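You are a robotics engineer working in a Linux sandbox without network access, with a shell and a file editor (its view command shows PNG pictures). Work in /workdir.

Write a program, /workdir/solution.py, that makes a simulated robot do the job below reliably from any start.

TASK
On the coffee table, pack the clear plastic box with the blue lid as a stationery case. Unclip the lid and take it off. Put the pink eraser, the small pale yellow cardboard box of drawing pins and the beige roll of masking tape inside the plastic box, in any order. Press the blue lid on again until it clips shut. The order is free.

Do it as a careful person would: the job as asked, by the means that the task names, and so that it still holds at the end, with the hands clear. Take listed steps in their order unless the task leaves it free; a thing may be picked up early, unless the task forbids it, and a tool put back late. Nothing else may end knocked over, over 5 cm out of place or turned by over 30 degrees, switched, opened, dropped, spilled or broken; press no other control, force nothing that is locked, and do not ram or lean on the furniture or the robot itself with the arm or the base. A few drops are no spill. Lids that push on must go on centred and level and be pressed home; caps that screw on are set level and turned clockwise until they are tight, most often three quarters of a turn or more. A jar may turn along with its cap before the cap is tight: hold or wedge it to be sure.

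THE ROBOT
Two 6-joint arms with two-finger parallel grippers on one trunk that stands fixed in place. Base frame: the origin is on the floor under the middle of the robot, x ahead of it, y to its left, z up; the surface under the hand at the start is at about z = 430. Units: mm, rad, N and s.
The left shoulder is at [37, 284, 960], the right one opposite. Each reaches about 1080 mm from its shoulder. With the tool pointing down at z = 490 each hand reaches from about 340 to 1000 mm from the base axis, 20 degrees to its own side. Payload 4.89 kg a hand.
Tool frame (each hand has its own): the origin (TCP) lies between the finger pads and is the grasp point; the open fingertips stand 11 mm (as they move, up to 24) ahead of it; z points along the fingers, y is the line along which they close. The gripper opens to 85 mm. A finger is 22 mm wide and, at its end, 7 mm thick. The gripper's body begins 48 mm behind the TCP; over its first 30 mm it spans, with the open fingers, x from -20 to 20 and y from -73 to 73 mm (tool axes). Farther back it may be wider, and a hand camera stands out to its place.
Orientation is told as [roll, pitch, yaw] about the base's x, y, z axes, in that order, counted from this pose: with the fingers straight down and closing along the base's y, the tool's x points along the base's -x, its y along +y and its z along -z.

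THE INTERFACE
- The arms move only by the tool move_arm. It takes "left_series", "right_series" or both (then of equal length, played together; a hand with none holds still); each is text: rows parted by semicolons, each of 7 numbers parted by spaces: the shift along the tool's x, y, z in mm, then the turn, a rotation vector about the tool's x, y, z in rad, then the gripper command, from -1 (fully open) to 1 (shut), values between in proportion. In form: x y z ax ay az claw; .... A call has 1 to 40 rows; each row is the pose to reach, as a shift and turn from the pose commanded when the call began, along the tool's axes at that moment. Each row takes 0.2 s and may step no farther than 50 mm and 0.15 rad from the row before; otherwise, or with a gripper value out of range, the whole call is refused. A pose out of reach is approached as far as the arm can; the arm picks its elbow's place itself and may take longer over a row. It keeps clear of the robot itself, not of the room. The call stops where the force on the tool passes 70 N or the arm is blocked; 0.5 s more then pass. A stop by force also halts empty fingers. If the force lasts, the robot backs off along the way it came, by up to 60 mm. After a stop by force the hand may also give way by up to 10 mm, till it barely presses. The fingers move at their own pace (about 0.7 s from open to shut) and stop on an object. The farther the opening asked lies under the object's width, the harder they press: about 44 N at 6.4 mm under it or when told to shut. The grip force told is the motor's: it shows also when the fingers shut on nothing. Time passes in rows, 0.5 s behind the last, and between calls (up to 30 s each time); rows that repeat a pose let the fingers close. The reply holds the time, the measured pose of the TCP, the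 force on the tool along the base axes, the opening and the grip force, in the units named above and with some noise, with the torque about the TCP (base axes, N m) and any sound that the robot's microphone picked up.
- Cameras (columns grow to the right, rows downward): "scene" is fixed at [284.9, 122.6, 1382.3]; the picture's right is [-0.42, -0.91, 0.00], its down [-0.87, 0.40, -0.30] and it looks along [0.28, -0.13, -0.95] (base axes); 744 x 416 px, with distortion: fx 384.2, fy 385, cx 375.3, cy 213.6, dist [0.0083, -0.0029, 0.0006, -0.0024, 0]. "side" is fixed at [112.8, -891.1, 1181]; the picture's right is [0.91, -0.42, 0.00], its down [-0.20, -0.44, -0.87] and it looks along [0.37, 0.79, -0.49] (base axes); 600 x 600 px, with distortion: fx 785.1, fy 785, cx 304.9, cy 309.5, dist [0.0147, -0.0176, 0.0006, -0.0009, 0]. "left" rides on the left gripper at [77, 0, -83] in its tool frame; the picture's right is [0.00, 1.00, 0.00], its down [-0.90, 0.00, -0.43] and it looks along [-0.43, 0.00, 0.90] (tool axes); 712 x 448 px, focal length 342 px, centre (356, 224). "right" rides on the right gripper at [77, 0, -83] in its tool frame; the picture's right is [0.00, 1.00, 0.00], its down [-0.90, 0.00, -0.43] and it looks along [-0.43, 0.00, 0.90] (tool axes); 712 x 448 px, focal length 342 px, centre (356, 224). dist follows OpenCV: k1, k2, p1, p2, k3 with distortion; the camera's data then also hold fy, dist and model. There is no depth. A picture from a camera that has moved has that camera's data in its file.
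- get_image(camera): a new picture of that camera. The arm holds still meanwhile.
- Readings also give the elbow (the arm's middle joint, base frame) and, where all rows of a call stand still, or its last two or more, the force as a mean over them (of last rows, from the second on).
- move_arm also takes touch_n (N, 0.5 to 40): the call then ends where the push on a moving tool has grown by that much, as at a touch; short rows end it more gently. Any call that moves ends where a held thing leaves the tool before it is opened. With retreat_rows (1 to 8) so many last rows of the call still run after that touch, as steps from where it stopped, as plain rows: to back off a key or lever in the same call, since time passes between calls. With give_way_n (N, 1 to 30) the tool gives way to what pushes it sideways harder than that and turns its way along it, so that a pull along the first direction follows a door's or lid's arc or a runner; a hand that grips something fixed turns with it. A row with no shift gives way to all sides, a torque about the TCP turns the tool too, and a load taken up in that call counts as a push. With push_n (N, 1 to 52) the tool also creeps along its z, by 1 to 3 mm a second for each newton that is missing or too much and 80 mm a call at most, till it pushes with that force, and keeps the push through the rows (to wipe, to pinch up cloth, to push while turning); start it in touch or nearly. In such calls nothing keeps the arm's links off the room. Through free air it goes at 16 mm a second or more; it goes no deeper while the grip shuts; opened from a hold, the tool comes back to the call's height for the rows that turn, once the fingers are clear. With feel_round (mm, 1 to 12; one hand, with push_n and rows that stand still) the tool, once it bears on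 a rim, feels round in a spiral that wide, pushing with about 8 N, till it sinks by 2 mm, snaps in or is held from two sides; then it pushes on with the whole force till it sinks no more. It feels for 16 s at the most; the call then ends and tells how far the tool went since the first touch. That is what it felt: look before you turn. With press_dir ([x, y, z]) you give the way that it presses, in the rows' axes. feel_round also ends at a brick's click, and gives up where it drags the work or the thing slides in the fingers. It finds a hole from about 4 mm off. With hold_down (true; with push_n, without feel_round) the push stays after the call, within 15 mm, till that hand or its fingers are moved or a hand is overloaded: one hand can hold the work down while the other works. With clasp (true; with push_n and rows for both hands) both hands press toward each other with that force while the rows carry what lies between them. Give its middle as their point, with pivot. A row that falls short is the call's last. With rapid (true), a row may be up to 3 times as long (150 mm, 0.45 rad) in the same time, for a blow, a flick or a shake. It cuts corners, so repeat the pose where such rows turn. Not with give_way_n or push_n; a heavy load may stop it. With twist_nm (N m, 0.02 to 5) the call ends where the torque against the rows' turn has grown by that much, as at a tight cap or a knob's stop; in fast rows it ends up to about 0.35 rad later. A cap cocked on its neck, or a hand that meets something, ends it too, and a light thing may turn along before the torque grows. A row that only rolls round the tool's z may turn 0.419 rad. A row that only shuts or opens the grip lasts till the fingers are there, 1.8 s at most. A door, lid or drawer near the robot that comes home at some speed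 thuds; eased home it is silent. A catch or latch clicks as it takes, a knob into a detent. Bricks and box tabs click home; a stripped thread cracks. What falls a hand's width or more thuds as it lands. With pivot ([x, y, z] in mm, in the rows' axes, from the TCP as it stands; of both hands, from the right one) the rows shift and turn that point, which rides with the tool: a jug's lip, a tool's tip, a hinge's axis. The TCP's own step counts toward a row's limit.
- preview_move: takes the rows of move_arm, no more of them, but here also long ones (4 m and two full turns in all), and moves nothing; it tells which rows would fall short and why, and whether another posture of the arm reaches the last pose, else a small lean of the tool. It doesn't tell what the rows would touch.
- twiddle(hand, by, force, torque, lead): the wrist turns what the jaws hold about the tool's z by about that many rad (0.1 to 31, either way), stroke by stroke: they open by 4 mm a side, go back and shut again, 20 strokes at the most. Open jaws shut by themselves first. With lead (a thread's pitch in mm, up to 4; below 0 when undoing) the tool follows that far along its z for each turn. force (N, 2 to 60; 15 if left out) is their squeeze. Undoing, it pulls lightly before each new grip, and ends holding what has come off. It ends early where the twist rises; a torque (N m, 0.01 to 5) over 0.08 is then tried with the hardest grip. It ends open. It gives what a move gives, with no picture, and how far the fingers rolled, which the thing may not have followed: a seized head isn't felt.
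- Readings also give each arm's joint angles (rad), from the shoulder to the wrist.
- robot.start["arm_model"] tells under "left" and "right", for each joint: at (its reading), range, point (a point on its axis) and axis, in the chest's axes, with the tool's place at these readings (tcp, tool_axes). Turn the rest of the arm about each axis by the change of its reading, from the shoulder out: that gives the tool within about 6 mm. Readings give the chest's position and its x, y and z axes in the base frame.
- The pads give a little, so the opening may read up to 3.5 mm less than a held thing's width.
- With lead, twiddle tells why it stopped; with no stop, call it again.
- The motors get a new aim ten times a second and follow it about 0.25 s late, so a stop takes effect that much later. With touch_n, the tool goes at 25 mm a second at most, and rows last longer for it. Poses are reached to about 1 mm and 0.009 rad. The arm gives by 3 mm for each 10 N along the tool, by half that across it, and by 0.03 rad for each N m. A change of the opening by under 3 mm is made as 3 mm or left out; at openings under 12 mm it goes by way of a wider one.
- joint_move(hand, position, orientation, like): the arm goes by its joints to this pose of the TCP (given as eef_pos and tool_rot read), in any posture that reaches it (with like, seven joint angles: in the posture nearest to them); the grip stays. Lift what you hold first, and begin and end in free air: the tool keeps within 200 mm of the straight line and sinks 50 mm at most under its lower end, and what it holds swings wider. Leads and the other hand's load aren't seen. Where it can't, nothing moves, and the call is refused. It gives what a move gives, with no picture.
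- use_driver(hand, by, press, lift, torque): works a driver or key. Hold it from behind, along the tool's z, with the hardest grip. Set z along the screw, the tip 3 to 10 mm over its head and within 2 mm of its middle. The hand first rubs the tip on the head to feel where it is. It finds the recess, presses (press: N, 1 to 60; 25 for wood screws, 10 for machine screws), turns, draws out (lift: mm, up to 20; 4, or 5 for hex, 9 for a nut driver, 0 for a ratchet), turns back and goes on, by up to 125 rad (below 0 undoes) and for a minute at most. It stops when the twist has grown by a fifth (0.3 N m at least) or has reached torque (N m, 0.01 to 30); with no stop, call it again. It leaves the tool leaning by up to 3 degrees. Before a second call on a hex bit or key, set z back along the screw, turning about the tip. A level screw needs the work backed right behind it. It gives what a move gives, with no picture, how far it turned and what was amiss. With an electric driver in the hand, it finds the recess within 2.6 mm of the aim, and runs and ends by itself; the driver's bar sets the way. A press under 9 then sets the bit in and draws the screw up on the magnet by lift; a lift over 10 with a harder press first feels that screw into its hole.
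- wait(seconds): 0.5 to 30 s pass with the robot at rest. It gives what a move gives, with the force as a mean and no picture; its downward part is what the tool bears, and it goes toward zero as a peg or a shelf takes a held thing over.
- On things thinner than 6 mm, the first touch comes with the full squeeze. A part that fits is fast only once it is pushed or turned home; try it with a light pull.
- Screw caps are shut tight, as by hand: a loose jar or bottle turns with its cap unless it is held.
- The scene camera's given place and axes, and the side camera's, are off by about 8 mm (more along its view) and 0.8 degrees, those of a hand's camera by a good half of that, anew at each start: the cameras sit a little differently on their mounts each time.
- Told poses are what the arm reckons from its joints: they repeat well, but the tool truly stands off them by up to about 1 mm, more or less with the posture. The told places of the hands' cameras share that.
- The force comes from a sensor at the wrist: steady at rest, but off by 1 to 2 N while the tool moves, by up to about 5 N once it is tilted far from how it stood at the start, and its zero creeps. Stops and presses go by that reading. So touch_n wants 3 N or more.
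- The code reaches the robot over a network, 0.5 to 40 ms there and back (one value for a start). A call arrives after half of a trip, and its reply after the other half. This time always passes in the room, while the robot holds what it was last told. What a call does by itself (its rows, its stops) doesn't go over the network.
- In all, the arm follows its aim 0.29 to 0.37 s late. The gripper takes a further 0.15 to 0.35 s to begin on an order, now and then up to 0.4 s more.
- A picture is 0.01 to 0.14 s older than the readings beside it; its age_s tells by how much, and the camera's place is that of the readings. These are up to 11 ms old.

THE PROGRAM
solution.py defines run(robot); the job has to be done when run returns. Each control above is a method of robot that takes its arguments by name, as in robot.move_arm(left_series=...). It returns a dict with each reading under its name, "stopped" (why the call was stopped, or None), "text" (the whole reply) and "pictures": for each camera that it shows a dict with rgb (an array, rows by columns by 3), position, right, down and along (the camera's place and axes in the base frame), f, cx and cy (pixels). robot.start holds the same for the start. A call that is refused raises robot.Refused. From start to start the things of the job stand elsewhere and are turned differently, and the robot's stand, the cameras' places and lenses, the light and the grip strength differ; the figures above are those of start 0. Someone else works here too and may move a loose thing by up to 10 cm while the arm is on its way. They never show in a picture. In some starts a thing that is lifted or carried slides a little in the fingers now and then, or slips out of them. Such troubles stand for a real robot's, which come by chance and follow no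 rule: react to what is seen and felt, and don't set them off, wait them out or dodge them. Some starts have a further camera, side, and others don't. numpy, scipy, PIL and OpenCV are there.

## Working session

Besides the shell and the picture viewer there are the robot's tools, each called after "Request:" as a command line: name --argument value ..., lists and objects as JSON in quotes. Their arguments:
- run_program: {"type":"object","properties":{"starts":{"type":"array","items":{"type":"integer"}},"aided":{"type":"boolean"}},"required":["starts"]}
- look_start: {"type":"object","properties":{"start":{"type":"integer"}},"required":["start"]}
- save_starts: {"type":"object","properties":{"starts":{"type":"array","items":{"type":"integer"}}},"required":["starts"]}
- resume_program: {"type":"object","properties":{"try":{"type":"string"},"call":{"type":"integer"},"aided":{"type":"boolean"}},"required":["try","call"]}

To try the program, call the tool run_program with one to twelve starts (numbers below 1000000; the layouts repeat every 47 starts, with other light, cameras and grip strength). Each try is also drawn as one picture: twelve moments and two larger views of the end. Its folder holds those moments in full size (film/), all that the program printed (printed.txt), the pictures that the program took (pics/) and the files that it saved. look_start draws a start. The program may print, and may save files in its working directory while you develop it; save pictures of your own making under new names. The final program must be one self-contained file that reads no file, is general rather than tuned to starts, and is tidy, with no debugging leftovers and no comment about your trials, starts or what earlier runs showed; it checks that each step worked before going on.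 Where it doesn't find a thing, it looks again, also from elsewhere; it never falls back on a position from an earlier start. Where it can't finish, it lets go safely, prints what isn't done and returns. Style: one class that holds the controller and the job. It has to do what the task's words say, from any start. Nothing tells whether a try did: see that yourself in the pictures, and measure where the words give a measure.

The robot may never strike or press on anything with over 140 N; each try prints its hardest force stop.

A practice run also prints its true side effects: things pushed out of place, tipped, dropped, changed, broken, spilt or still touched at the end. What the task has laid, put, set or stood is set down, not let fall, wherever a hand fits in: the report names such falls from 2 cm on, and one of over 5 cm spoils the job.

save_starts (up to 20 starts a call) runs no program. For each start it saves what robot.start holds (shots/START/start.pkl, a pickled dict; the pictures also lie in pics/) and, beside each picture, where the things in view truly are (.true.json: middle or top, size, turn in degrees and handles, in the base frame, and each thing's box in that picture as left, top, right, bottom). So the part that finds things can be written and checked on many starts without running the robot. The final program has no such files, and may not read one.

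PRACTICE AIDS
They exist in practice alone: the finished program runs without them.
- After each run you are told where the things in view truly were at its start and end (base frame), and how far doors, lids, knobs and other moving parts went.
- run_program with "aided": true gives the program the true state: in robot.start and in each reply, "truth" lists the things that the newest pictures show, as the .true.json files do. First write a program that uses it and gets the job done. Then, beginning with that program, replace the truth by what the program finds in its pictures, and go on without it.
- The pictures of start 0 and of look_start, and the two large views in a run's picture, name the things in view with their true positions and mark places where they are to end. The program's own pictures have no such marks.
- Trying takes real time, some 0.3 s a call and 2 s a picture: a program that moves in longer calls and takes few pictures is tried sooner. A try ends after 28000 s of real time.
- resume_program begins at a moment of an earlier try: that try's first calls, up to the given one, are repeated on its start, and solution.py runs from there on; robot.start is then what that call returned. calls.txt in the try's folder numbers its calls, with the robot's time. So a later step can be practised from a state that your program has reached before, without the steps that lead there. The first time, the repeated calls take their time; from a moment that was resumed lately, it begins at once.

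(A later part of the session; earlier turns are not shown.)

```bash
cd /workdir && cat src/e_look.py src/f_plan.py
```

```text
    # ------------------------------------------------------------------ looking

    def viewpoints(self, hand, target, distance, leans=(0.0, 0.2, 0.4)):
        """Tool poses all round the target that show it in the free part of the hand's picture."""
        sight = np.array([77.0, 0.0, -83.0]) + distance * np.array([-np.sin(0.22), 0.0, np.cos(0.22)])
        poses = []
        for yaw in np.radians(np.arange(0, 360, 30)):
            for lean in leans:
                pose = self.downward(target, yaw) @ self.pose(turn=(0, -lean, 0)) @ self.pose(-sight)
                if self.arm_room(hand, pose) > 30 and abs(self.roll(hand, pose)) < 2.8:
                    poses.append(pose)
                    break
        return poses

    def view_from(self, hand, pose):
        self.take_turn(hand)
        self.travel(hand, pose, OPEN)
        return self.shoot(hand)

    def look_at(self, target, distance, hands=HANDS):
        """The picture of the target by the hand that gets there most easily, in a list; empty out of reach."""
        options = [(self.apart(self.aim[hand], pose)[0] + 900 * (1 + pose[2, 2]) ** 0.5
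                    + 40 * abs(self.roll(hand, pose) - self.roll(hand, self.aim[hand])), hand, pose)
                   for hand in hands for pose in self.viewpoints(hand, target, distance)]
        return [self.view_from(*min(options, key=lambda option: option[0])[1:])] if options else []

    def look_round(self, hand, poses):
        """Pictures from the three of the poses that differ most."""
        if len(poses) > 3:
            poses = max(itertools.combinations(poses, 3),
                        key=lambda three: min(self.apart(a, b)[1] for a, b in itertools.combinations(three, 2)))
        poses = sorted(poses, key=lambda pose: self.roll(hand, pose), reverse=bool(self.roll(hand, self.aim[hand]) > 0))
        return [self.view_from(hand, pose) for pose in poses]

    def put(self, name, place):
        """Notes where a thing is, heading as before; the box and its clipped lid go together."""
        heading = self.place[name][:3, 0] if name in self.place else np.array([1.0, 1.0, 0.0])
        if self.is_round(name):
            place = self.flat(*place[:3, 3], np.arctan2(heading[1], heading[0]))
        elif place[:3, 0] @ heading < 0:
            place = place @ self.flat(0, 0, 0, np.pi)
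        self.place[name] = place
        self.lost.discard(name)
        if self.clipped and name in (BOX, LID):
            self.place[BOX] = self.flat(*place[:2, 3], BOX_TOP, self.yaw(place))
            self.place[LID] = self.raised(self.place[BOX], LID_OVER_BOX)
            self.lost -= {BOX, LID}

    def spot(self, name, views, near=None, any_way_up=False):
        """Looks for the thing in the pictures and notes its place."""
        found = [(score + 0.08 * (look is LOOKS[name][0]), place, look)
                 for look in (LOOKS[name] if any_way_up else [self.look[name]])
                 for view in views for score, place in self.sightings(view, name, look, near)]
        if found:
            _, place, self.look[name] = max(found, key=lambda entry: entry[0])
            self.put(name, place)
        return bool(found)

    def spot_in_box(self, name, view):
        """Looks for a thing that has just gone into the box."""
        if self.spot(name, [view], self.place[name][:3, 3]):
            return True
        if name == PINS and self.shows_pins_in_box(view):
            self.put(PINS, self.place[BOX] @ self.slot(PINS))
            return True
        return False

    def confirm(self, hand, name):
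        """Looks till two pictures agree on the thing's place; fails where that is not as expected."""
        expected = self.place[name]
        for _ in range(5):
            before = self.place[name]
            if not self.spot(name, [self.shoot(hand)], before[:3, 3]):
                self.lost.add(name)
                raise StepFailed(f"the {name} is no longer where it was")
            if self.apart(before, self.place[name])[0] < 3.0:
                break
        distance, angle = self.apart(expected, self.place[name])
        if distance > 15.0 or angle > 0.2:
            raise StepFailed(f"the {name} has moved")

    def inspect(self, name):
        """Takes a close look at the thing from above, and searches for it where it is not there."""
        if name not in self.lost:
            position = self.place[name][:3, 3]
            if self.spot(name, self.look_at(position, 230.0), position):
                return
        if not self.search(name):
            raise StepFailed(f"the {name} is nowhere to be seen")

    def lookouts(self, name):
        """Where to look for a thing: where it was last, where the scene camera suggests, and all round."""
        if name in self.place:
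            yield np.append(self.place[name][:2, 3], TABLE)
        for hand in HANDS:
            self.park(hand)
        scene = self.shoot("scene")
        for look in LOOKS[name]:
            for guess in self.guesses(scene, name, look, MAP_MIDDLE + UP * look.size[2], 600.0)[:2]:
                yield guess[:3, 3]
        centre = np.append(self.place[BOX][:2, 3], TABLE) if BOX in self.place else MAP_MIDDLE
        yield from sorted(self.grid(centre, 400.0, 200.0).reshape(-1, 3), key=lambda point: np.linalg.norm(point - centre))

    def search(self, name):
        """Looks for a thing that may lie anywhere and any way up; a second, closer look has to agree."""
        self.lost.add(name)
        for target in self.lookouts(name):
            views = self.look_at(target, 330.0)
            if name == LID and not self.clipped:
                if any(self.examine_lid(guess) for view in views
                       for guess in self.guesses(view, LID, self.look[LID], target + UP * 45.0, 200.0)[:1]):
                    return True
            elif self.spot(name, views, any_way_up=True):
                self.lost.add(name)
                position = self.place[name][:3, 3]
                if self.spot(name, self.look_at(position, 210.0), position, any_way_up=True):
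                    return True
        return False

    def examine_lid(self, rough):
        """Finds how the loose lid lies, maybe tilted or upside down, in pictures from three sides."""
        rings = {hand: self.viewpoints(hand, rough[:3, 3], 240.0, (0.25, 0.0)) for hand in HANDS}
        hand = max(HANDS, key=lambda hand: len(rings[hand]))
        views, look = self.look_round(hand, rings[hand]), self.look[LID]
        if not views:
            return False
        fits = []
        for flip, tilt in itertools.product((0, 180), LID_TILTS):
            guess = rough @ self.pose(turn=np.radians(tilt)) @ self.pose(turn=np.radians((flip, 0, 0)))
            fits.append(self.fit(views, LID, look, guess @ self.pose(UP * 8.0), TUMBLING, 0.15))
        fits = [self.fit(views, LID, look, place, TUMBLING, 0.15) for _, place in fits]
        score, place = max(fits, key=lambda entry: entry[0])
        if score > LIKELY:
            self.put(LID, place)
        return score > LIKELY

    def check_lid_in_hand(self, hand, view):
        """Corrects the grasp where the picture shows that the lid has slid in the fingers."""
        tool = self.tool(hand)
        expected = tool @ np.linalg.inv(self.grasp[hand])
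        tips = self.backed(tool, -self.fingertip(RIM_WIDTH))
        score, place = self.fit([view], LID, self.look[LID], expected, IN_PINCH, 0.55, tips)
        distance, angle = self.apart(expected, place)
        if score > LIKELY and (distance > 2.5 or angle > 0.035):
            self.grasp[hand] = np.linalg.inv(place) @ tool

    def calibrate_cameras(self):
        """Has both hands look at the shut box from near and far; returns their pictures."""
        self.inspect(LID)
        lid, views = self.place[LID], []
        for hand in sorted(HANDS, key=lambda hand: self.apart(self.aim[hand], lid)[0]):
            views += self.look_round(hand, self.viewpoints(hand, lid[:3, 3], 165.0))
            along = 90.0 if hand == "left" else -90.0
            for target in self.apply(lid, [(along, 140.0, -60.0), (-along, -140.0, -60.0)]):
                views += self.look_at(target, 330.0, [hand])
        self.calibrate(views)
        self.calibrated = all(sum(view["camera"] == hand for view in views) > 3 for hand in HANDS)
        return views

    def survey(self):
        """Finds the tray, the table and the things, and how the hand cameras sit."""
        first = [self.shoot(camera) for camera in CAMERAS]
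        self.find_tray(first)
        for name in (LID, *SMALL_THINGS):
            self.spot(name, first[:1])
        for hand in HANDS:
            self.park(hand)
        if self.tray is None:
            self.find_tray(first + [self.shoot(camera) for camera in CAMERAS])
        views = self.calibrate_cameras()
        self.find_tray(views)
        self.find_table(first[:1] + views)
        for name in SMALL_THINGS:
            if name in self.lost or not self.spot(name, views, self.place[name][:3, 3]):
                self.inspect(name)

    # ------------------------------------------------------------------ grasps and free places

    def lid_pinch(self, x=0.0, y=LID_RIM, z=-LID_RECESS, yaw=0.0, lean=0.0):
        """A pinch that reaches down to that point of the lid, by default on a raised long rim; angles in degrees."""
        yaw, lean = np.radians((yaw, lean))
        tips = self.downward((x, y, z + 11.0 * abs(np.sin(lean))), yaw) @ self.pose(turn=(0, lean, 0))
        return self.backed(tips, self.fingertip(RIM_WIDTH))

    def lid_pinches(self):
        """All pinches with their costs, the plain ones first; the others are for a lid that has fallen."""
        pinches = []
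        for lean, yaw in itertools.product((0, 20, -20, 35, -35, 55, -55), (0, 180)):
            pinches += [(5 * abs(lean), self.lid_pinch(y=y, yaw=yaw, lean=lean)) for y in (LID_RIM, -LID_RIM)]
            pinches.append((30 + 5 * abs(lean), self.lid_pinch(LID_END_RIM, 0, yaw=yaw + 90, lean=lean)))
        for (cost, lean), yaw in itertools.product(((250, ON_EDGE), (450, 0), (480, 30), (480, -30)), (90, -90)):
            pinches.append((cost, self.pose(turn=(np.pi, 0, 0)) @ self.lid_pinch(LID_TAB, 0, 12.0, yaw, lean)))
        return sorted(pinches, key=lambda entry: entry[0])

    def body_grasp(self):
        """The slanting grasp round the near end of the box, under the lid, in the box's frame."""
        tips = self.downward((-53.0, 0.0, 16.5 - SIZE[BOX][2])) @ self.pose(turn=(0, np.radians(52), 0))
        return self.backed(tips, self.fingertip(BOX_WAIST))

    def can_hold(self, box):
        pose = box @ self.body_grasp()
        return self.room_along("right", [pose, self.backed(pose, 80.0)]) > 15

    def reaches(self, hand, pose, lift=60.0):
        return self.room_along(hand, [pose, self.raised(pose, lift)]) > 15

    def times_tried(self, pose):
        """How often a grasp like this one has come to nothing since the last one that held."""
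        return sum(distance < 12 and angle < 0.15 for distance, angle in (self.apart(pose, old) for old in self.tried))

    def lid_grasp(self):
        """The best way to take the loose lid, or None: (cost, hand, grasp, the lid's place, fit for the box)."""
        seat, best = self.raised(self.place[BOX], LID_OVER_BOX), None
        for (cost, grasp), hand, flip in itertools.product(self.lid_pinches(), HANDS, (0.0, np.pi)):
            lid = self.place[LID] @ self.flat(0, 0, 0, flip)
            pose = lid @ grasp
            if pose[2, 2] > -0.4 or (best and cost > best[0]):
                continue
            arm = self.room_to_work(hand, pose)
            if arm < 5 or min(self.gripper_room(self.backed(pose, back), PINCH_OPENING, [LID]) for back in (0, 30)) < 2:
                continue
            aside = self.raised(seat, 30.0) @ self.pose((0, -LOOK_PAST * np.sign(grasp[1, 3]), 0))
            fit = cost == 0 and all(self.reaches(hand, stop @ grasp, 40.0) for stop in (seat, aside))
            way = self.apart(lid, aside)[0] + 50 * abs(self.roll(hand, pose) - self.roll(hand, seat @ grasp))
            cost += 0.1 * way + 70 * (not fit) + 3 * max(0.0, 25 - arm) + 60 * self.times_tried(pose)
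            if best is None or cost < best[0]:
                best = cost, hand, grasp, lid, fit
        return best

    def hands_reaching_in(self, box):
        return sum(bool(self.ways_in(hand, PINS, self.downward((0, 0, 8)), box)) for hand in HANDS)

    def box_grade(self, box):
        """0 where the box cannot be worked on, else how many hands reach into it."""
        lid = self.raised(box, LID_OVER_BOX)
        pinched = all(self.reaches("left", lid @ self.lid_pinch(along)) for along in (-25, 20))
        return self.hands_reaching_in(box) if pinched and self.can_hold(box) else 0

    def in_box(self, place):
        return np.all(np.abs(self.apply(np.linalg.inv(self.place[BOX]), place[:3, 3])[:2]) < (75.0, 40.0))

    def in_the_way(self, place):
        """The small things that the box would meet or crowd when slid to the place."""
        way = np.vstack([self.apply(pose, self.outline(BOX)) for pose in self.straight(self.place[BOX], place, 20.0)])
        end = self.apply(place, self.outline(BOX))
        return [name for name in SMALL_THINGS if name not in (*self.packed, *self.lost)
                and min(self.distance(name, self.place[name], way), self.distance(name, self.place[name], end) - 14) < 6]

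    def work_place(self):
        """The nearest place for the box where the hands can work on it."""
        penalty = (1000.0, 20.0, 0.0)
        box = self.place[BOX]
        best = penalty[self.box_grade(box)], box
        shifts = itertools.product(range(-195, 61, 15), range(-120, 121, 15), np.radians([0, -10, 10, -20, 20]))
        for cost, dx, dy, turn in sorted((np.hypot(dx, dy) + 120 * abs(turn), dx, dy, turn) for dx, dy, turn in shifts):
            if cost >= best[0]:
                break
            place = self.pose((dx, dy, 0)) @ box @ self.flat(0, 0, 0, turn)
            footprint = self.apply(place, self.outline(BOX, 8.0))
            fixed = self.room_for(footprint, (*SMALL_THINGS, BOX, *([LID] if self.clipped else [])))
            if fixed > 10 and self.edge_room(footprint) > 15 and self.slider(place):
                cost += penalty[self.box_grade(place)] + 60 * len(self.in_the_way(place))
                best = min(best, (cost, place), key=lambda entry: entry[0])
        if best[0] >= penalty[0]:
            raise StepFailed("the box stands where the hands cannot work on it")
        return best[1]

    def slider(self, place):
        """The hand that can slide the box to the place, or None."""
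        ends = self.place[BOX], place
        if all(self.can_hold(box) for box in ends):
            return "right"
        if self.clipped and all(self.reaches("left", self.raised(box, LID_OVER_BOX) @ self.lid_pinch()) for box in ends):
            return "left"
        return None

    def slot(self, name):
        """Where the thing is set down, lengthwise across the box, in the box's frame."""
        _, width, height = self.look[name].size
        along, lean = SLOT[name]
        foot = self.pose((along, 0, BOX_FLOOR - BOX_TOP + width / 2 * abs(np.sin(lean))), (0, lean, 0))
        return foot @ self.flat(0, 0, height, np.pi / 2)

    def ways_in(self, hand, name, grasp, box):
        """The grasp, turned so that the fingers close along the box, as far as the arm gets there."""
        square = np.pi / 2 - np.arctan2(grasp[1, 1], grasp[0, 1])
        turned = [self.flat(0, 0, 0, square + half) @ grasp for half in (0, np.pi)]
        slots = [box @ self.pose((shift, 0, 0)) @ self.slot(name) for shift in (-10, 10)]
        return [way for way in turned if all(self.reaches(hand, slot @ way, 125.0) for slot in slots)]

    def grasps(self, name):
        """Ways to take a small thing, the best first: (hand, grasp, width, opening, fit for packing)."""
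        length, width, height = self.look[name].size
        turns = [(turn, 0) for turn in range(0, 360, 30)] if self.is_round(name) else itertools.product(
            range(0, 360, 90), (0, 20, -20))
        found = []
        for (turn, skew), hand, lean in itertools.product(turns, HANDS, (0, 12, -12, 24, -24, 36, -36, 48, -48)):
            across = length if turn % 180 else width
            tilt = np.radians(lean)
            middle = self.downward((0, 0, -height / 2), np.radians(turn + skew)) @ self.pose(turn=(0, tilt, 0))
            ahead = (height / 2 - TIP_HEIGHT[name] - 11.0 * abs(np.sin(tilt))) / np.cos(tilt)
            grasp = self.backed(middle, self.fingertip(across) - ahead)
            pose = self.place[name] @ grasp
            arm = self.room_to_work(hand, pose)
            if arm < 5:
                continue
            opening = across + 16.0 + 0.4 * abs(skew)
            room = min(self.gripper_room(self.backed(pose, back), opening, [name]) for back in (0, 15, 35))
            if room < -2:
                continue
            fit = (across == width and abs(lean) < 15 and not skew
                   and bool(self.ways_in(hand, name, grasp, self.place[BOX])))
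            cost = (abs(lean) + 2 * abs(skew) + 30 * (not fit) + 8 * max(0, 8 - room) + 1.5 * max(0, 45 - arm)
                    + 15 * self.times_tried(pose) + abs(self.roll(hand, pose)))
            found.append((cost, hand, grasp, across, opening - 2 * max(0.0, 1 - room), fit))
        return [entry[1:] for entry in sorted(found, key=lambda entry: entry[0])]

    def outline(self, name, margin=0.0):
        """A grid of points over the thing's footprint, in its frame."""
        length, width, height = self.look[name].size
        xs, ys = (np.linspace(-side / 2 - margin, side / 2 + margin, int(side / 12) + 2) for side in (length, width))
        return np.array([(x, y, -height) for x in xs for y in ys])

    def corners(self, name):
        return np.vstack(self.shape(name, self.look[name]._replace(top_only=False)))

    def free_places(self, name, yaws):
        """Places on the bare table with their costs; those near the box that have much room come first."""
        box, footprint, found = self.place[BOX], self.outline(name), []
        for u, v, yaw in itertools.product(range(-210, 211, 15), range(-240, 301, 15), yaws):
            place = box @ self.flat(u, v, TABLE + self.look[name].size[2] - BOX_TOP, yaw)
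            points = self.apply(place, footprint)
            room = min([self.room_for(points, [name])] + [self.distance(LID, zone, points) for zone in self.blocked])
            if BOX in self.lost:
                room = min(room, self.distance(BOX, box, points) - MOST_MOVED)
            edge = self.edge_room(points)
            if room > 10 and edge > 20:
                cramped = max(0.0, 50.0 - room) + 0.5 * max(0.0, 90.0 - edge)
                found.append((cramped + 0.15 * np.hypot(u, v - 30) + 8.0 * abs(yaw), place))
        return sorted(found, key=lambda entry: entry[0])

    def cost_of_taking(self, name):
        """How awkward it is to take the thing from its place to the box."""
        if name == LID:
            return (self.lid_grasp() or [1000.0])[0]
        return min([1000.0] + [0.0 if fit else 200.0 for *_, fit in self.grasps(name)[:1]])

    def stance(self, name, grasp):
        """How a thing so held is stood on the table, against lying flat.

        A lid held from its inside is laid upside down, or stood on its edge to tip the right way up.
        """
        if grasp[2, 2] < 0:
            return np.eye(4)
        tilt = np.pi if grasp[2, 2] > 0.7 else -np.sign(grasp[1, 2]) * np.radians(ON_EDGE)
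        stance = self.pose(turn=(tilt, 0, 0))
        return self.raised(stance, -SIZE[name][2] - self.apply(stance, self.corners(name))[:, 2].min())

    def place_for_load(self, hand):
        """A free place where the hand can set down what it holds, and whence it can be taken to the box."""
        name, now = self.load[hand], self.roll(hand, self.aim[hand])
        stance = self.stance(name, self.grasp[hand])
        grasp, rest = stance @ self.grasp[hand], stance if stance[2, 2] < 0 else np.eye(4)
        turns = np.radians(np.arange(0, 360, 30 if self.is_round(name) else 180))
        options = []
        for cost, place in self.free_places(name, [0.0] if self.is_round(name) else [0.0, np.pi / 2]):
            if len(options) > 40 or any(cost >= best for best, _ in options):
                break
            turned = [place @ self.flat(0, 0, 0, turn) for turn in turns]
            turned = [(8.0 * abs(self.roll(hand, pose @ grasp) - now), pose) for pose in turned
                      if self.room_to_work(hand, pose @ grasp) > 15
                      and self.gripper_room(pose @ grasp, self.width[hand] + 20.0) > 4]
            if turned:
                effort, place = min(turned, key=lambda entry: entry[0])
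                self.place[name] = place @ rest
                options.append((cost + effort + self.cost_of_taking(name), place @ stance))
        if not options:
            raise StepFailed(f"there is no free place for the {name}")
        return min(options, key=lambda entry: entry[0])[1]
```

```bash
cd /workdir && cat src/g_job.py src/h_run.py
```

```text
    # ------------------------------------------------------------------ handling

    def close_in(self, hand, name, grasp, opening, distances=(110.0, 45.0)):
        """Nears a grasp in stages and looks at the thing at each; returns the grasp's pose."""
        self.take_turn(hand)
        self.tried.append(self.place[name] @ grasp)
        for distance in distances:
            stage = self.backed(self.place[name] @ grasp, distance)
            if distance == distances[-1] or self.arm_room(hand, stage) > 5:
                self.travel(hand, stage, opening)
                self.confirm(hand, name)
        return self.place[name] @ grasp

    def grip(self, hand, name, grasp, width, opening):
        """Closes the fingers to the opening and checks that they hold something of that width."""
        before = self.opening[hand]
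        self.set_jaws(hand, opening)
        self.load[hand], self.grasp[hand], self.width[hand] = name, grasp, width
        if not self.holds(hand):
            self.withdraw(hand, before if self.gap(hand) > 5.0 else opening)
            raise StepFailed(f"the fingers missed the {name}")
        self.tried = []

    def holds(self, hand):
        return self.reading[hand + "_gripper_force"] > 4 and abs(self.gap(hand) - self.width[hand]) < 4.5

    def check_hold(self, hand):
        if not self.holds(hand):
            raise StepFailed(f"the {self.load[hand]} slipped out of the fingers")

    def withdraw(self, hand, opening, distance=70.0):
        self.set_jaws(hand, opening)
        self.load[hand] = None
        self.back_off(hand, distance)

    def carry(self, hand, place):
        """Brings the held thing to above the place, no higher than it takes to clear what may lie on the way."""
        name, grasp = self.load[hand], self.grasp[hand]
        carried = np.vstack([self.apply(np.linalg.inv(grasp), np.vstack([self.outline(name), self.corners(name)])), HAND_BULGES])

        def lifted(pose):
            points = self.apply(pose, carried)
            room = self.beside(BOX, SIZE[BOX], self.apply(np.linalg.inv(self.place[BOX]), points))
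            return self.raised(pose, np.max(np.interp(room - MOST_MOVED, (15.0, 45.0), CARRY_HEIGHTS) - points[:, 2]))

        first = lifted(self.aim[hand])
        way = [lifted(pose) for pose in self.route(hand, first, lifted(place @ grasp), 18.0)]
        arrived = self.line(hand, first, *way, step=22.0)
        self.check_hold(hand)
        if not arrived:
            raise StepFailed(f"the {hand} arm was stopped on its way")

    def set_down(self, hand, place):
        """Sets the held thing on the table."""
        name = self.load[hand]
        self.carry(hand, place)
        if name == LID:
            self.check_lid_in_hand(hand, self.shoot(hand))
            self.carry(hand, place)
        pose = place @ self.grasp[hand]
        early = (self.guarded(hand, self.raised(pose, 12.0), touch=5.0)
                 or self.guarded(hand, self.raised(pose, 1.0 if name == LID else -1.0), step=2.0) > 8.5)
        self.check_hold(hand)
        if early:
            self.blocked.append(place)
            raise StepFailed(f"something lies where the {name} was to be set down")
        self.put(name, place)
        self.withdraw(hand, self.width[hand] + 14.0)

    def pinch_lid(self, hand, grasp):
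        """Feels for the lid's recess with one finger and pinches the rim.

        The fingertips come forward as they close; they must not rub on a loose lid, which would tip.
        """
        pose = self.close_in(hand, LID, grasp, PINCH_OPENING)
        self.line(hand, self.backed(pose, 9.0), step=12.0)
        if not 0 < self.guarded(hand, self.backed(pose, -11.0), touch=3.0, step=1.5) < 14.0:
            raise StepFailed("the lid's recess is not where it was seen")
        growth = self.fingertip(RIM_WIDTH) - self.fingertip(PINCH_OPENING)
        self.line(hand, self.backed(self.tool(hand), growth + (-0.2 if self.clipped else 0.9)), step=2.0)
        self.grip(hand, LID, grasp, RIM_WIDTH, 0.0)

    def pinch_tab(self, hand, grasp):
        pose = self.close_in(hand, LID, grasp, PINCH_OPENING)
        self.line(hand, self.backed(pose, 30.0), step=12.0)
        if self.guarded(hand, pose, step=3.0) > 4.0:
            raise StepFailed("the fingers met something beside the lid's tab")
        self.grip(hand, LID, grasp, TAB_WIDTH, 0.0)

    def take_loose_lid(self):
        """Pinches the loose lid; returns the hand and whether the lid can go on the box so."""
        way = self.lid_grasp()
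        if way is None:
            raise StepFailed("no hand can take the lid")
        _, hand, grasp, self.place[LID], fit = way
        (self.pinch_lid if grasp[2, 2] < 0 else self.pinch_tab)(hand, grasp)
        return hand, fit

    def hold_box(self):
        """Takes the box round its body with the right hand."""
        grasp = self.body_grasp()
        if not self.can_hold(self.place[BOX]):
            raise StepFailed("the right hand does not reach round the box")
        self.take_turn("right")
        self.travel("right", self.backed(self.place[BOX] @ grasp, 80.0), OPEN)
        self.confirm("right", LID if self.clipped else BOX)
        pose = self.place[BOX] @ grasp
        self.line("right", self.backed(pose, 62.0), step=12.0)
        if self.guarded("right", pose, touch=6.0) > 6.0:
            raise StepFailed("the fingers met something on their way round the box")
        self.grip("right", BOX, grasp, BOX_WAIST, 0.0)

    def shift_box(self, place):
        """Slides the box to the place, after taking aside what lies in its way."""
        self.blocked = self.straight(self.place[BOX], place, 40.0)
        for name in self.in_the_way(place):
            hand, _ = self.pick(name)
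            self.set_down(hand, self.place_for_load(hand))
        self.blocked = []
        hand = self.slider(place) or "left"
        if hand == "right":
            self.hold_box()
        else:
            self.pinch_lid("left", self.lid_pinch())
        box, start = self.place[BOX], self.aim[hand]
        goal = place @ np.linalg.inv(box) @ start
        self.line(hand, self.raised(start, 1.5), self.raised(goal, 1.5), goal, step=8.0)
        reached = self.tool(hand) @ np.linalg.inv(start) @ box
        self.put(BOX, self.flat(*reached[:2, 3], BOX_TOP, self.yaw(reached)))
        self.shifted = self.place[BOX] @ np.linalg.inv(box) @ self.shifted
        self.check_hold(hand)
        self.withdraw(hand, self.width[hand] + 20.0, 80.0)

    def let_go(self):
        """Frees both hands after a step has failed: what they still carry is set down."""
        for hand in HANDS:
            name = self.load[hand]
            if name == BOX or (name == LID and self.clipped):
                self.withdraw(hand, self.width[hand] + 28.0, 90.0)
            elif name is not None and not self.holds(hand):
                self.place[name] = self.tool(hand) @ np.linalg.inv(self.grasp[hand])
                self.lost.add(name)
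                self.withdraw(hand, self.width[hand] + 5.0)
            elif name is None and self.tool(hand)[2, 3] < TRAVEL_HEIGHT - 20:
                self.back_off(hand, 80.0)
                self.straighten(hand)
        for hand in HANDS:
            if self.load[hand] is not None:
                self.take_turn(hand)
                self.set_down(hand, self.place_for_load(hand))

    def persist(self, step, *arguments):
        """Runs a step, and runs it again as long as it fails."""
        for _ in range(TRIES):
            try:
                self.let_go()
                return step(*arguments)
            except (StepFailed, self.robot.Refused) as failure:
                print(f"Trying again: {failure}.")
                reason = failure
        raise StepFailed(reason)

    # ------------------------------------------------------------------ the job

    def unclip(self):
        """Holds the box down and pulls the lid off; the lid stays in the left hand."""
        self.hold_box()
        self.pinch_lid("left", self.lid_pinch(-25.0))
        self.line("left", self.raised(self.aim["left"], 24.0), step=2.0, loaded=True)
        self.check_hold("left")
        if self.clipped:
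            raise StepFailed("the lid did not come off")
        self.withdraw("right", OPEN, 120.0)
        self.park("right")

    def lid_lies_free(self):
        lid = self.place[LID]
        return lid[2, 2] > 0.99 and self.room_for(self.apply(lid, self.outline(LID)), [LID]) > 5

    def take_lid_off(self):
        for _ in range(5):
            self.inspect(LID)
            if self.clipped:
                place = self.work_place()
                if place is not self.place[BOX]:
                    self.shift_box(place)
                    if not self.calibrated:
                        self.calibrate_cameras()
                    self.inspect(LID)
                self.unclip()
                hand = "left"
            elif self.lid_lies_free():
                return
            else:
                hand, _ = self.take_loose_lid()
            self.set_down(hand, self.place_for_load(hand))
        raise StepFailed("the lid does not come to lie free on the table")

    def pick(self, name):
        """Takes a small thing; returns the hand and whether the thing can go into the box so."""
        options = self.grasps(name)
        if not options:
            raise StepFailed(f"no hand can take the {name}")
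        hand, grasp, across, opening, fit = options[0]
        pose = self.close_in(hand, name, grasp, opening)
        self.line(hand, self.backed(pose, 32.0), step=12.0)
        if self.guarded(hand, pose) > 3.0:
            raise StepFailed(f"the fingers met something beside the {name}")
        skew = (np.arctan2(grasp[1, 1], grasp[0, 1]) + np.pi / 4) % (np.pi / 2) - np.pi / 4
        self.grip(hand, name, self.flat(0, 0, 0, -skew) @ grasp, across, across - SQUEEZE)
        return hand, fit

    def pack(self, name):
        for _ in range(4):
            if self.lost & {BOX, name}:
                self.inspect(BOX)
            if name in self.lost:
                last = self.place[name]
                if not self.search(name):
                    self.place[name] = last
                    if not self.in_box(last):
                        raise StepFailed(f"the {name} is nowhere to be seen")
                    print(f"The {name} went into the box, but cannot be made out there.")
            if self.in_box(self.place[name]):
                self.packed.add(name)
                if self.packed == {TAPE} and self.is_round(TAPE):
                    self.push_to_end()
                return
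            if not self.hands_reaching_in(self.place[BOX]):
                self.inspect(BOX)
                self.shift_box(self.work_place())
            hand, fit = self.pick(name)
            if fit:
                self.put_in(hand)
            else:
                self.set_down(hand, self.place_for_load(hand))
        raise StepFailed(f"the {name} cannot be held so that it goes into the box")

    def look_past_load(self, hand):
        """A picture with the held thing blanked."""
        name, view = self.load[hand], self.shoot(hand)
        if name == LID:
            self.check_lid_in_hand(hand, view)
        self.blank(view, self.apply(self.tool(hand) @ np.linalg.inv(self.grasp[hand]), self.corners(name)), 6)
        return [view]

    def watch_box(self, hand):
        """Looks for the box past the held thing; where it has gone, also from higher up on both sides."""
        start = self.aim[hand]
        for aside, up in ((0.0, 0.0), (50.0, 100.0), (-120.0, 100.0)):
            pose = self.raised(start @ self.pose((aside, 0, 0)), up)
            if up and self.arm_room(hand, pose) > 10:
                self.line(hand, pose, step=20.0)
                self.check_hold(hand)
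            if self.spot(BOX, self.look_past_load(hand), self.place[BOX][:3, 3]):
                return
        self.lost.add(BOX)
        raise StepFailed("the box is no longer where it was")

    def hover(self, hand, place):
        """Brings the held thing over a place in the box's frame, following the box if that has moved."""
        for _ in range(4):
            before = self.place[BOX]
            self.carry(hand, before @ place)
            self.watch_box(hand)
            if self.apart(before, self.place[BOX])[0] < 15:
                self.carry(hand, self.place[BOX] @ place)
                return
        raise StepFailed("the box does not stay in its place")

    def put_in(self, hand):
        """Sets the held thing on the box's floor."""
        name = self.load[hand]
        _, width, height = self.look[name].size
        slot, now = self.slot(name), self.roll(hand, self.aim[hand])
        ways = self.ways_in(hand, name, self.grasp[hand], self.place[BOX])
        self.grasp[hand] = min(ways, key=lambda way: abs(self.roll(hand, self.place[BOX] @ slot @ way) - now))
        self.hover(hand, slot)
        pose = self.place[BOX] @ slot @ self.grasp[hand]
        self.line(hand, self.raised(pose, BOX_TOP + 8.0 - BOX_FLOOR), step=8.0)
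        left_over = self.guarded(hand, self.raised(pose, -1.0), step=4.0)
        self.check_hold(hand)
        if left_over > SIZE[BOX][2] - 12.0 - height:
            raise StepFailed(f"the {name} does not go into the box")
        self.place[name] = self.place[BOX] @ slot
        self.withdraw(hand, width + 5.0, 80.0)
        views = [self.view_from(hand, self.raised(self.aim[hand], 50.0))]
        if not (self.spot(BOX, views, self.place[BOX][:3, 3]) and self.spot_in_box(name, views[0])):
            self.lost.add(name)

    def push_to_end(self):
        """Slides the tape to the near end of the box with the shut fingers, to make room for the rest."""
        box, width = self.place[BOX], SIZE[TAPE][1]
        behind = (np.linalg.inv(box) @ self.place[TAPE])[0, 3] + width / 2 + 13.0
        stops = behind, width + 9.0 - BOX_END
        tips = BOX_FLOOR + 6.0 + self.fingertip(0) - BOX_TOP
        ways = [(hand, [box @ self.downward((along, 0, tips), yaw) for along in stops])
                for hand in HANDS for yaw in (np.pi / 2, -np.pi / 2)]
        ways = [way for way in ways if all(self.reaches(way[0], pose, 90.0) for pose in way[1])]
        if not ways or not stops[1] + 8.0 < behind < 45.0:
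            return
        hand, (start, end) = min(ways, key=lambda way: np.dot(self.apart(self.aim[way[0]], way[1][0]), (1, 50)))
        self.take_turn(hand)
        self.travel(hand, self.raised(start, 80.0), 0.0)
        self.set_jaws(hand, 0.0)
        self.line(hand, self.raised(start, 30.0), step=12.0)
        if self.guarded(hand, start) < 4.0:
            self.guarded(hand, end, step=4.0)
            self.line(hand, self.pose(4.0 * box[:3, 0]) @ self.aim[hand], step=4.0)
        self.line(hand, self.raised(self.aim[hand], 90.0), step=15.0)

    def fetch_lid(self):
        """Takes the loose lid, laying it down anew till it is held so that it can go on; returns the hand."""
        for _ in range(5):
            hand, fit = self.take_loose_lid()
            if fit:
                return hand
            self.set_down(hand, self.place_for_load(hand))
            self.inspect(LID)
        raise StepFailed("the lid cannot be held so that it goes on the box")

    def lay_lid_on(self, hand):
        """Hooks the lid over one end of the box, then over one side, and lets it down level."""
        side = np.sign(self.grasp[hand][1, 3])
        self.hover(hand, self.flat(0, -LOOK_PAST * side, LID_OVER_BOX, 0))
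        seat = self.raised(self.place[BOX], LID_OVER_BOX)
        self.carry(hand, seat)

        def hinged(point, shift, turn):
            hinge = self.pose(np.add(point, shift), np.radians(turn)) @ self.pose(np.negative(point))
            return seat @ hinge @ self.grasp[hand]

        tab, skirt = (83.0, 0.0, -27.0), (0.0, 47.0 * side, -17.0)
        self.line(hand, hinged(tab, (4, 0, 28), (0, 6, 0)), step=8.0)
        if self.guarded(hand, hinged(tab, (4, 0, 14), (0, 6, 0)), step=2.0) > 2:
            raise StepFailed("the lid's tab does not pass the end of the box")
        self.line(hand, *(hinged(tab, (along, 0, 14), (0, 6, 0)) for along in (-5.5, -5.5, -4)), step=2.0)
        self.line(hand, hinged(skirt, (-4, 4.5 * side, 14), (-12 * side, 0, 0)), step=5.0)
        self.guarded(hand, hinged(skirt, (-4, 4.5 * side, 4), (-12 * side, 0, 0)), step=2.0)
        self.line(hand, hinged(skirt, (-4, -4 * side, 4), (-12 * side, 0, 0)), step=2.0)
        self.line(hand, hinged(skirt, (-4, -4 * side, 3), (0, 0, 0)), step=5.0)
        self.check_hold(hand)
        self.place[LID] = seat @ self.pose((-4, -4 * side, 0))
        self.withdraw(hand, PINCH_OPENING)

    def press_lid(self):
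        """Presses the middle of the lid with the shut fingers, harder step by step, till it snaps."""
        tips = (0, 0, self.fingertip(0) - LID_RECESS)
        hand, grasp = next((hand, self.downward(tips, yaw)) for hand in HANDS for yaw in (0.0, np.pi)
                           if self.reaches(hand, self.place[LID] @ self.downward(tips, yaw), 90.0))
        pose = self.close_in(hand, LID, grasp, 0.0, distances=(90.0,))
        self.line(hand, self.backed(pose, 20.0), step=15.0)
        self.guarded(hand, self.backed(pose, -5.0), touch=3.0, step=2.0)
        if abs(self.tool(hand)[2, 3] - tips[2] - BOX_TOP - LID_OVER_BOX - 1.0) < 4.0:
            for _ in range(12):
                if self.clipped or self.force(hand)[2] > MOST_PRESS:
                    break
                self.line(hand, self.backed(self.aim[hand], -2.0), step=1.0, loaded=True)
        self.line(hand, self.backed(self.aim[hand], 110.0), step=10.0)
        if not self.clipped:
            raise StepFailed("the lid does not clip")

    def shut_box(self):
        if BOX in self.lost:
            self.inspect(BOX)
        self.inspect(LID)
        if not self.clipped:
            self.lay_lid_on(self.fetch_lid())
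            self.lost.add(LID)
            self.examine_lid(self.raised(self.place[LID], -8.0))
            lid = self.place[LID]
            if LID in self.lost or lid[2, 2] < np.cos(0.06) or abs(lid[2, 3] - BOX_TOP - LID_OVER_BOX) > 6.0:
                raise StepFailed("the lid does not sit level on the box")
            self.press_lid()

    def return_box(self):
        """Slides the box back if it was shifted far."""
        self.inspect(LID)
        home = np.linalg.inv(self.shifted) @ self.place[BOX]
        distance, angle = self.apart(home, self.place[BOX])
        if distance > 30.0 or angle > 0.3:
            way = [place for place in self.straight(self.place[BOX], home, 5.0) if self.slider(place)]
            if not way or self.apart(way[-1], home)[0] > 30.0:
                raise StepFailed("no hand reaches to slide the box back")
            self.shift_box(way[-1])

    def leave(self):
        """Puts down what a hand may still hold, right where it is, and takes both hands away."""
        for hand in HANDS:
            if self.load[hand] is not None:
                self.guarded(hand, self.raised(self.aim[hand], TABLE + 25.0 - self.aim[hand][2, 3]))
                self.withdraw(hand, self.width[hand] + 14.0)
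        for hand in HANDS * 2:
            with contextlib.suppress(StepFailed):
                self.park(hand)

    def run(self):
        steps = [("find the things", self.survey), ("take the lid off", self.take_lid_off),
                 *((f"pack the {name}", self.pack, name) for name in SMALL_THINGS),
                 ("clip the lid on", self.shut_box), ("put the box back", self.return_box)]
        try:
            while steps:
                self.persist(*steps[0][1:])
                steps.pop(0)
        except StepFailed as failure:
            print(f"Giving up: {failure}. Not done: {', '.join(step[0] for step in steps)}.")
            with contextlib.suppress(StepFailed):
                self.let_go()
        self.leave()


def run(robot):
    StationeryPacker(robot).run()
```

```bash
cd /workdir && cat ed.py dev/log.py dev/go.py dev/vt.py dev/x5.py lg.sh; cat ds.py; ls runs | tail -30
```

```text
def sub(p,a,b,cnt=1):
    s=open(p).read(); assert a in s,(p,a); open(p,'w').write(s.replace(a,b))
def between(p,a,b,new):
    s=open(p).read(); i=s.index(a); j=s.index(b,i) if b else len(s); open(p,'w').write(s[:i]+new+s[j:])
H,G,M,S,L,P,J=('src/'+n+'.py' for n in 'a_head b_geom c_move d_see e_look f_plan g_job'.split())

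class Dev(StationeryPacker):
    NAMES = {ERASER: "pink eraser", PINS: "drawing pin box", TAPE: "masking tape roll", BOX: "food box", LID: "lid"}

    def __init__(self, robot):
        self.truth, self.log, self.lines = {}, [], []
        super().__init__(robot)
        self.learn(robot.start)
        np.set_printoptions(precision=1, suppress=True, linewidth=200)

    def learn(self, reply):
        self.fresh = {t["name"]: t for t in reply.get("truth") or [] if "centre" in t}
        self.truth.update(self.fresh)

    def say(self, *text):
        self.lines.append(" ".join(map(str, ("t%.0f" % self.reading["time"], *text))))

    def persist(self, step, *arguments):
        self.say("STEP", step.__name__, *arguments)
        return super().persist(step, *arguments)

    def let_go(self):
        import sys
        self.say("let go", self.load, sys._getframe(1).f_locals.get("reason", ""))
        super().let_go()

    def note(self, reply):
        super().note(reply)
        for line in reply["text"].splitlines():
            if line.startswith(("heard", "left hand out", "right hand out")) or (line.startswith("stopped") and "as was asked" not in line):
                self.say("  ", line[:150])

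    def stack(self):
        import sys
        frames, f = [], sys._getframe(2)
        while f:
            frames.append(f.f_code.co_name + (":" + str(f.f_locals["name"]) if "name" in f.f_locals and f.f_code.co_name in ("confirm", "inspect", "search") else "")); f = f.f_back
        return frames[:8]

    def shoot(self, camera):
        self.note(self.robot.wait(seconds=0.5))
        reply = self.robot.get_image(camera=camera)
        self.learn(reply)
        picture = reply["pictures"][camera]
        view = self.view_of(camera, picture)
        view["truth"], view["n"] = self.fresh, len(self.log)
        entry = dict({k: v for k, v in picture.items() if k != "rgb"}, png=cv2.imencode(".png", picture["rgb"])[1], stack=self.stack(), camera=camera, told=view["told"],
                     truth=self.fresh, place=dict(self.place), packed=list(self.packed), clipped=self.clipped, mount=dict(self.mount), time=self.reading["time"],
                     lost=set(self.lost), tray=self.tray, look={n: LOOKS[n].index(l) for n, l in self.look.items()})
        if camera in HANDS:
            entry.update(tool=self.tool(camera), gap=self.gap(camera), load=self.load[camera], grasp=self.grasp.get(camera))
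        self.log.append(entry)
        return view

    def true_pose(self, name, table=None):
        t = (self.truth if table is None else table).get(self.NAMES[name])
        return t and self.flat(*t["centre"][:2], t["foot_top_z"][1], np.radians(t["yaw"]))

    def error(self, name, table):
        t = self.true_pose(name, table)
        if t is None:
            return ""
        d = np.linalg.inv(t) @ self.place[name]
        return "err %s y%.0f%s" % (d[:3, 3], 0 if name == TAPE else (np.degrees(self.yaw(d)) + 90) % 180 - 90, " TILT %d" % table[self.NAMES[name]]["tilt"] if table[self.NAMES[name]]["tilt"] > 2 else "")

    def sightings(self, view, name, look, near):
        for score, place in super().sightings(view, name, look, near):
            self.scores.append(round(float(score), 2))
            yield score, place

    def spot(self, name, views, near=None, any_way_up=False):
        self.scores = []
        ok = super().spot(name, views, near, any_way_up)
        self.say("  spot", name, "v%s" % (views[-1]["n"] if views else "-"), self.stack()[0], sorted(self.scores)[::-1][:3], *((self.place[name][:3, 3], "look%d" % LOOKS[name].index(self.look[name]), self.error(name, views[-1]["truth"])) if ok else ("MISSED",)))
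        return ok

    def calibrate(self, views):
        try:
            super().calibrate(views)
        finally:
            self.say("calibrated", [v["camera"][0] for v in views], *(np.append(m[:3], m[3:] * 1000) for m in self.mount.values()), self.error(LID, views[-1]["truth"]))

    def examine_lid(self, rough):
        ok = super().examine_lid(rough)
        lid = self.place[LID]
        self.say("examined", ok, "v%d" % (len(self.log) - 1), lid[:3, 3], "tilt %.1f" % np.degrees(np.arccos(np.clip(lid[2, 2], -1, 1))), self.fresh.get("lid", ""))
        return ok

    def check_lid_in_hand(self, hand, view):
        before = self.grasp[hand]
        super().check_lid_in_hand(hand, view)
        t = self.fresh.get("lid", {})
        self.say("lid in hand v%d" % view["n"], "changed by %.1f %.3f" % self.apart(np.linalg.inv(before), np.linalg.inv(self.grasp[hand])), (self.tool(hand) @ np.linalg.inv(self.grasp[hand]))[:3, 3], t.get("centre"), t.get("foot_top_z"), t.get("tilt"))

    def grip(self, hand, name, grasp, width, opening):
        super().grip(hand, name, grasp, width, opening)
        self.say("grip", hand, name, "gap", self.gap(hand), self.reading[hand + "_gripper_force"])

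    def guarded(self, hand, goal, touch=4.0, step=5.0):
        left = super().guarded(hand, goal, touch, step)
        if left:
            self.say("  touch in", self.stack()[0], hand, "left %.1f" % left, self.tool(hand)[:3, 3])
        return left

    def set_down(self, hand, place):
        self.say("set down", self.load[hand], (np.linalg.inv(self.place[BOX]) @ place)[:2, 3])
        super().set_down(hand, place)

    def shift_box(self, place):
        self.say("shift box by", place[:2, 3] - self.place[BOX][:2, 3])
        super().shift_box(place)

    def save(self):
        import pickle
        open("log.txt", "w").write("\n".join(self.lines) + "\n")
        pickle.dump(self.log, open("views.pkl", "wb"))
        if self.table is not None:
            pickle.dump((self.table, self.tray), open("table.pkl", "wb"))

    def take_loose_lid(self):
        w = self.lid_grasp()
        if w:
            g = w[2]
            self.say("lid grasp", w[1], ("tab" if g[2, 2] > 0 else "end" if abs(g[1, 1]) < .5 else "long"), "lean %.0f" % np.degrees(np.arccos(abs(g[2, 2]))), "fit", w[4], "cost %.0f" % w[0])
        return super().take_loose_lid()


def run(robot):
    job = Dev(robot)
    try:
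        job.run()
        job.say("end")
    finally:
        job.save()
"""Offline harness: a packer that can rebuild logged views."""
import sys,glob,pickle,time,numpy as np
sys.path.insert(0,'/workdir')
exec(''.join(open(f).read() for f in sorted(glob.glob('/workdir/src/[a-g]_*.py'))))
import ds
from lay import start
np.set_printoptions(precision=1,suppress=True,linewidth=200)
MOUNTS=pickle.load(open("/workdir/dev/mounts.pkl","rb"))
class Off(StationeryPacker):
    def __init__(s):
        class R: start=start(0)
        super().__init__(R)
    def tool(s,h): return s.v["tool"] if hasattr(s,"v") and "tool" in s.v else super().tool(h)
    def gap(s,h): return s.v["gap"]
    def use(s,v,mount=True):
        s.v=v; run=v["id"].split(":")[0]
        if mount:
            s.mount={h:m for h,m in MOUNTS[run].items()} if run in MOUNTS else dict(v["mount"])
        s.clipped=v["clipped"]; s.packed=list(v["packed"]); s.place=dict(v["place"])
        s.load={h:(v.get("load") if h==v["camera"] else None) for h in HANDS}
        if v.get("load"): s.grasp={v["camera"]:v["grasp"]}
        ds.rgb(v); return s.view_of(v["camera"],v)
    def true(s,v,name):
        t=v["truth"].get(ds.NAMES[name])
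        return t and s.flat(*t["centre"][:2],t["foot_top_z"][1],np.radians(t["yaw"]))
    def err(s,name,p,t):
        d=np.linalg.inv(t)@p; y=(np.degrees(s.yaw(d))+90)%180-90
        return np.array([*d[:3,3],0 if name==TAPE else y])
    def draw(s,v,view,name,look,place,im=None,col=(0,255,0)):
        im=v["rgb"].copy() if im is None else im
        e=s.edges(view,name,look,place,3)
        for q in np.vstack([s.project(view,s.apply(place,p)) for p in s.shape(name,look)]): cv2.circle(im,tuple(np.int32(q*8)),6,(255,0,0),-1,16,3)
        for q in e[1]: cv2.circle(im,tuple(np.int32(q*8)),8,col,-1,16,3)
        return im


class Clumsy(Dev):
    """Practice: lets each thing go once over the box's rim."""
    def hover(self, hand, place):
        name = self.load[hand]
        if name in self.fumbles:
            self.fumbles.remove(name); r = self.rng
            side = r.choice([-1, 1])
            v = -r.uniform(52, 75) if name == LID else side * (43 + r.uniform(-0.3, 0.35) * self.look[name].size[0] * 0.7)
            where = self.pose((r.uniform(-20, 20), v, 0), (0, 0, r.uniform(-0.5, 0.5) * (0.4 if name == LID else 1))) @ place @ self.pose((0, 0, 0))
            if name == LID: where[1, 3] = v
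            self.carry(hand, self.place[BOX] @ where)
            self.set_jaws(hand, self.width[hand] + 25)
            self.set_jaws(hand, self.width[hand] + 25)
            self.shoot(hand)
            t = self.truth[self.NAMES[name]]
            print("let go", name, "at v %.0f ->" % v, self.apply(np.linalg.inv(self.place[BOX]), t["centre"]).round(), "tilt", t["tilt"], t["foot_top_z"], "" if self.NAMES[name] in self.fresh else "(stale)")
            self.say("FUMBLE", name)
            self.check_hold(hand)
        super().hover(hand, place)


def run(robot):
    job = Clumsy(robot)
    job.fumbles = [TAPE, ERASER, PINS, LID]
    job.rng = np.random.default_rng(int(abs(robot.start["left_eef_pos"][0]) * 10))
    try:
        job.run()
    finally:
        job.save()
#!/bin/bash
# compact log: ./lg.sh run_dir [from_time] [to_time]
awk -v a=${2:-0} -v b=${3:-99999} '{t=substr($1,2)+0; if(t>=a&&t<=b) print}' /workdir/runs/$1/log.txt | grep -v "let go {'left': None, 'right': None} $" | sed -E "s/box of pins/pins/g; s/masking tape/tape/g; s/ look0//; s/ +/ /g; s/\[ /[/g; s/'name': 'lid', //; s/'size': [^]]*\], //; s/; the commanded pose.*//; s/(confirm|inspect|search):[a-z]+/\1/" | cut -c1-170
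"""Dataset of logged views."""
import glob, pickle, numpy as np, cv2
NAMES = {"eraser": "pink eraser", "box of pins": "drawing pin box", "masking tape": "masking tape roll", "box": "food box", "lid": "lid"}
def runs(pat="02[1-9]"):
    return sorted(glob.glob(f"/workdir/runs/{pat}_start*/views.pkl"))
def load(path):
    vs = pickle.load(open(path, "rb"))
    for i, v in enumerate(vs):
        v["id"] = path.split("/")[-2] + ":%d" % i
    return vs
def rgb(v):
    if "rgb" not in v: v["rgb"] = cv2.imdecode(v["png"], 1)
    return v["rgb"]
def get(id):
    r, i = id.split(":"); v = load(f"/workdir/runs/{r}/views.pkl")[int(i)]; rgb(v); return v
def sheet(ims, cols, path="v/m.png", labels=None, scale=1.0):
    ims = [cv2.resize(im, None, fx=scale, fy=scale, interpolation=cv2.INTER_AREA if scale < 1 else cv2.INTER_NEAREST) for im in ims]
    h = max(i.shape[0] for i in ims); w = max(i.shape[1] for i in ims)
    out = np.zeros((h * ((len(ims) + cols - 1) // cols), w * cols, 3), np.uint8)
    for k, im in enumerate(ims):
        if im.ndim == 2: im = np.dstack([im] * 3)
        im = np.ascontiguousarray(im)
        if labels: cv2.putText(im, labels[k], (2, 11), 0, 0.38, (0, 0, 0), 3); cv2.putText(im, labels[k], (2, 11), 0, 0.38, (255, 255, 0), 1)
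        out[k // cols * h:k // cols * h + im.shape[0], k % cols * w:k % cols * w + im.shape[1]] = im
    cv2.imwrite(path, out[..., ::-1])
024_start9
025_start0
025_start46
025_start7
025_start9
026_start1
026_start12
026_start2
026_start33
027_start0
028_start0
029_start0
030_start60
030_start61
030_start62
030_start63
030_start64
030_start65
030_start66
030_start67
030_start68
030_start69
030_start70
030_start71
031_start2
031_start33
031_start61
031_start62
031_start68
031_start71
```

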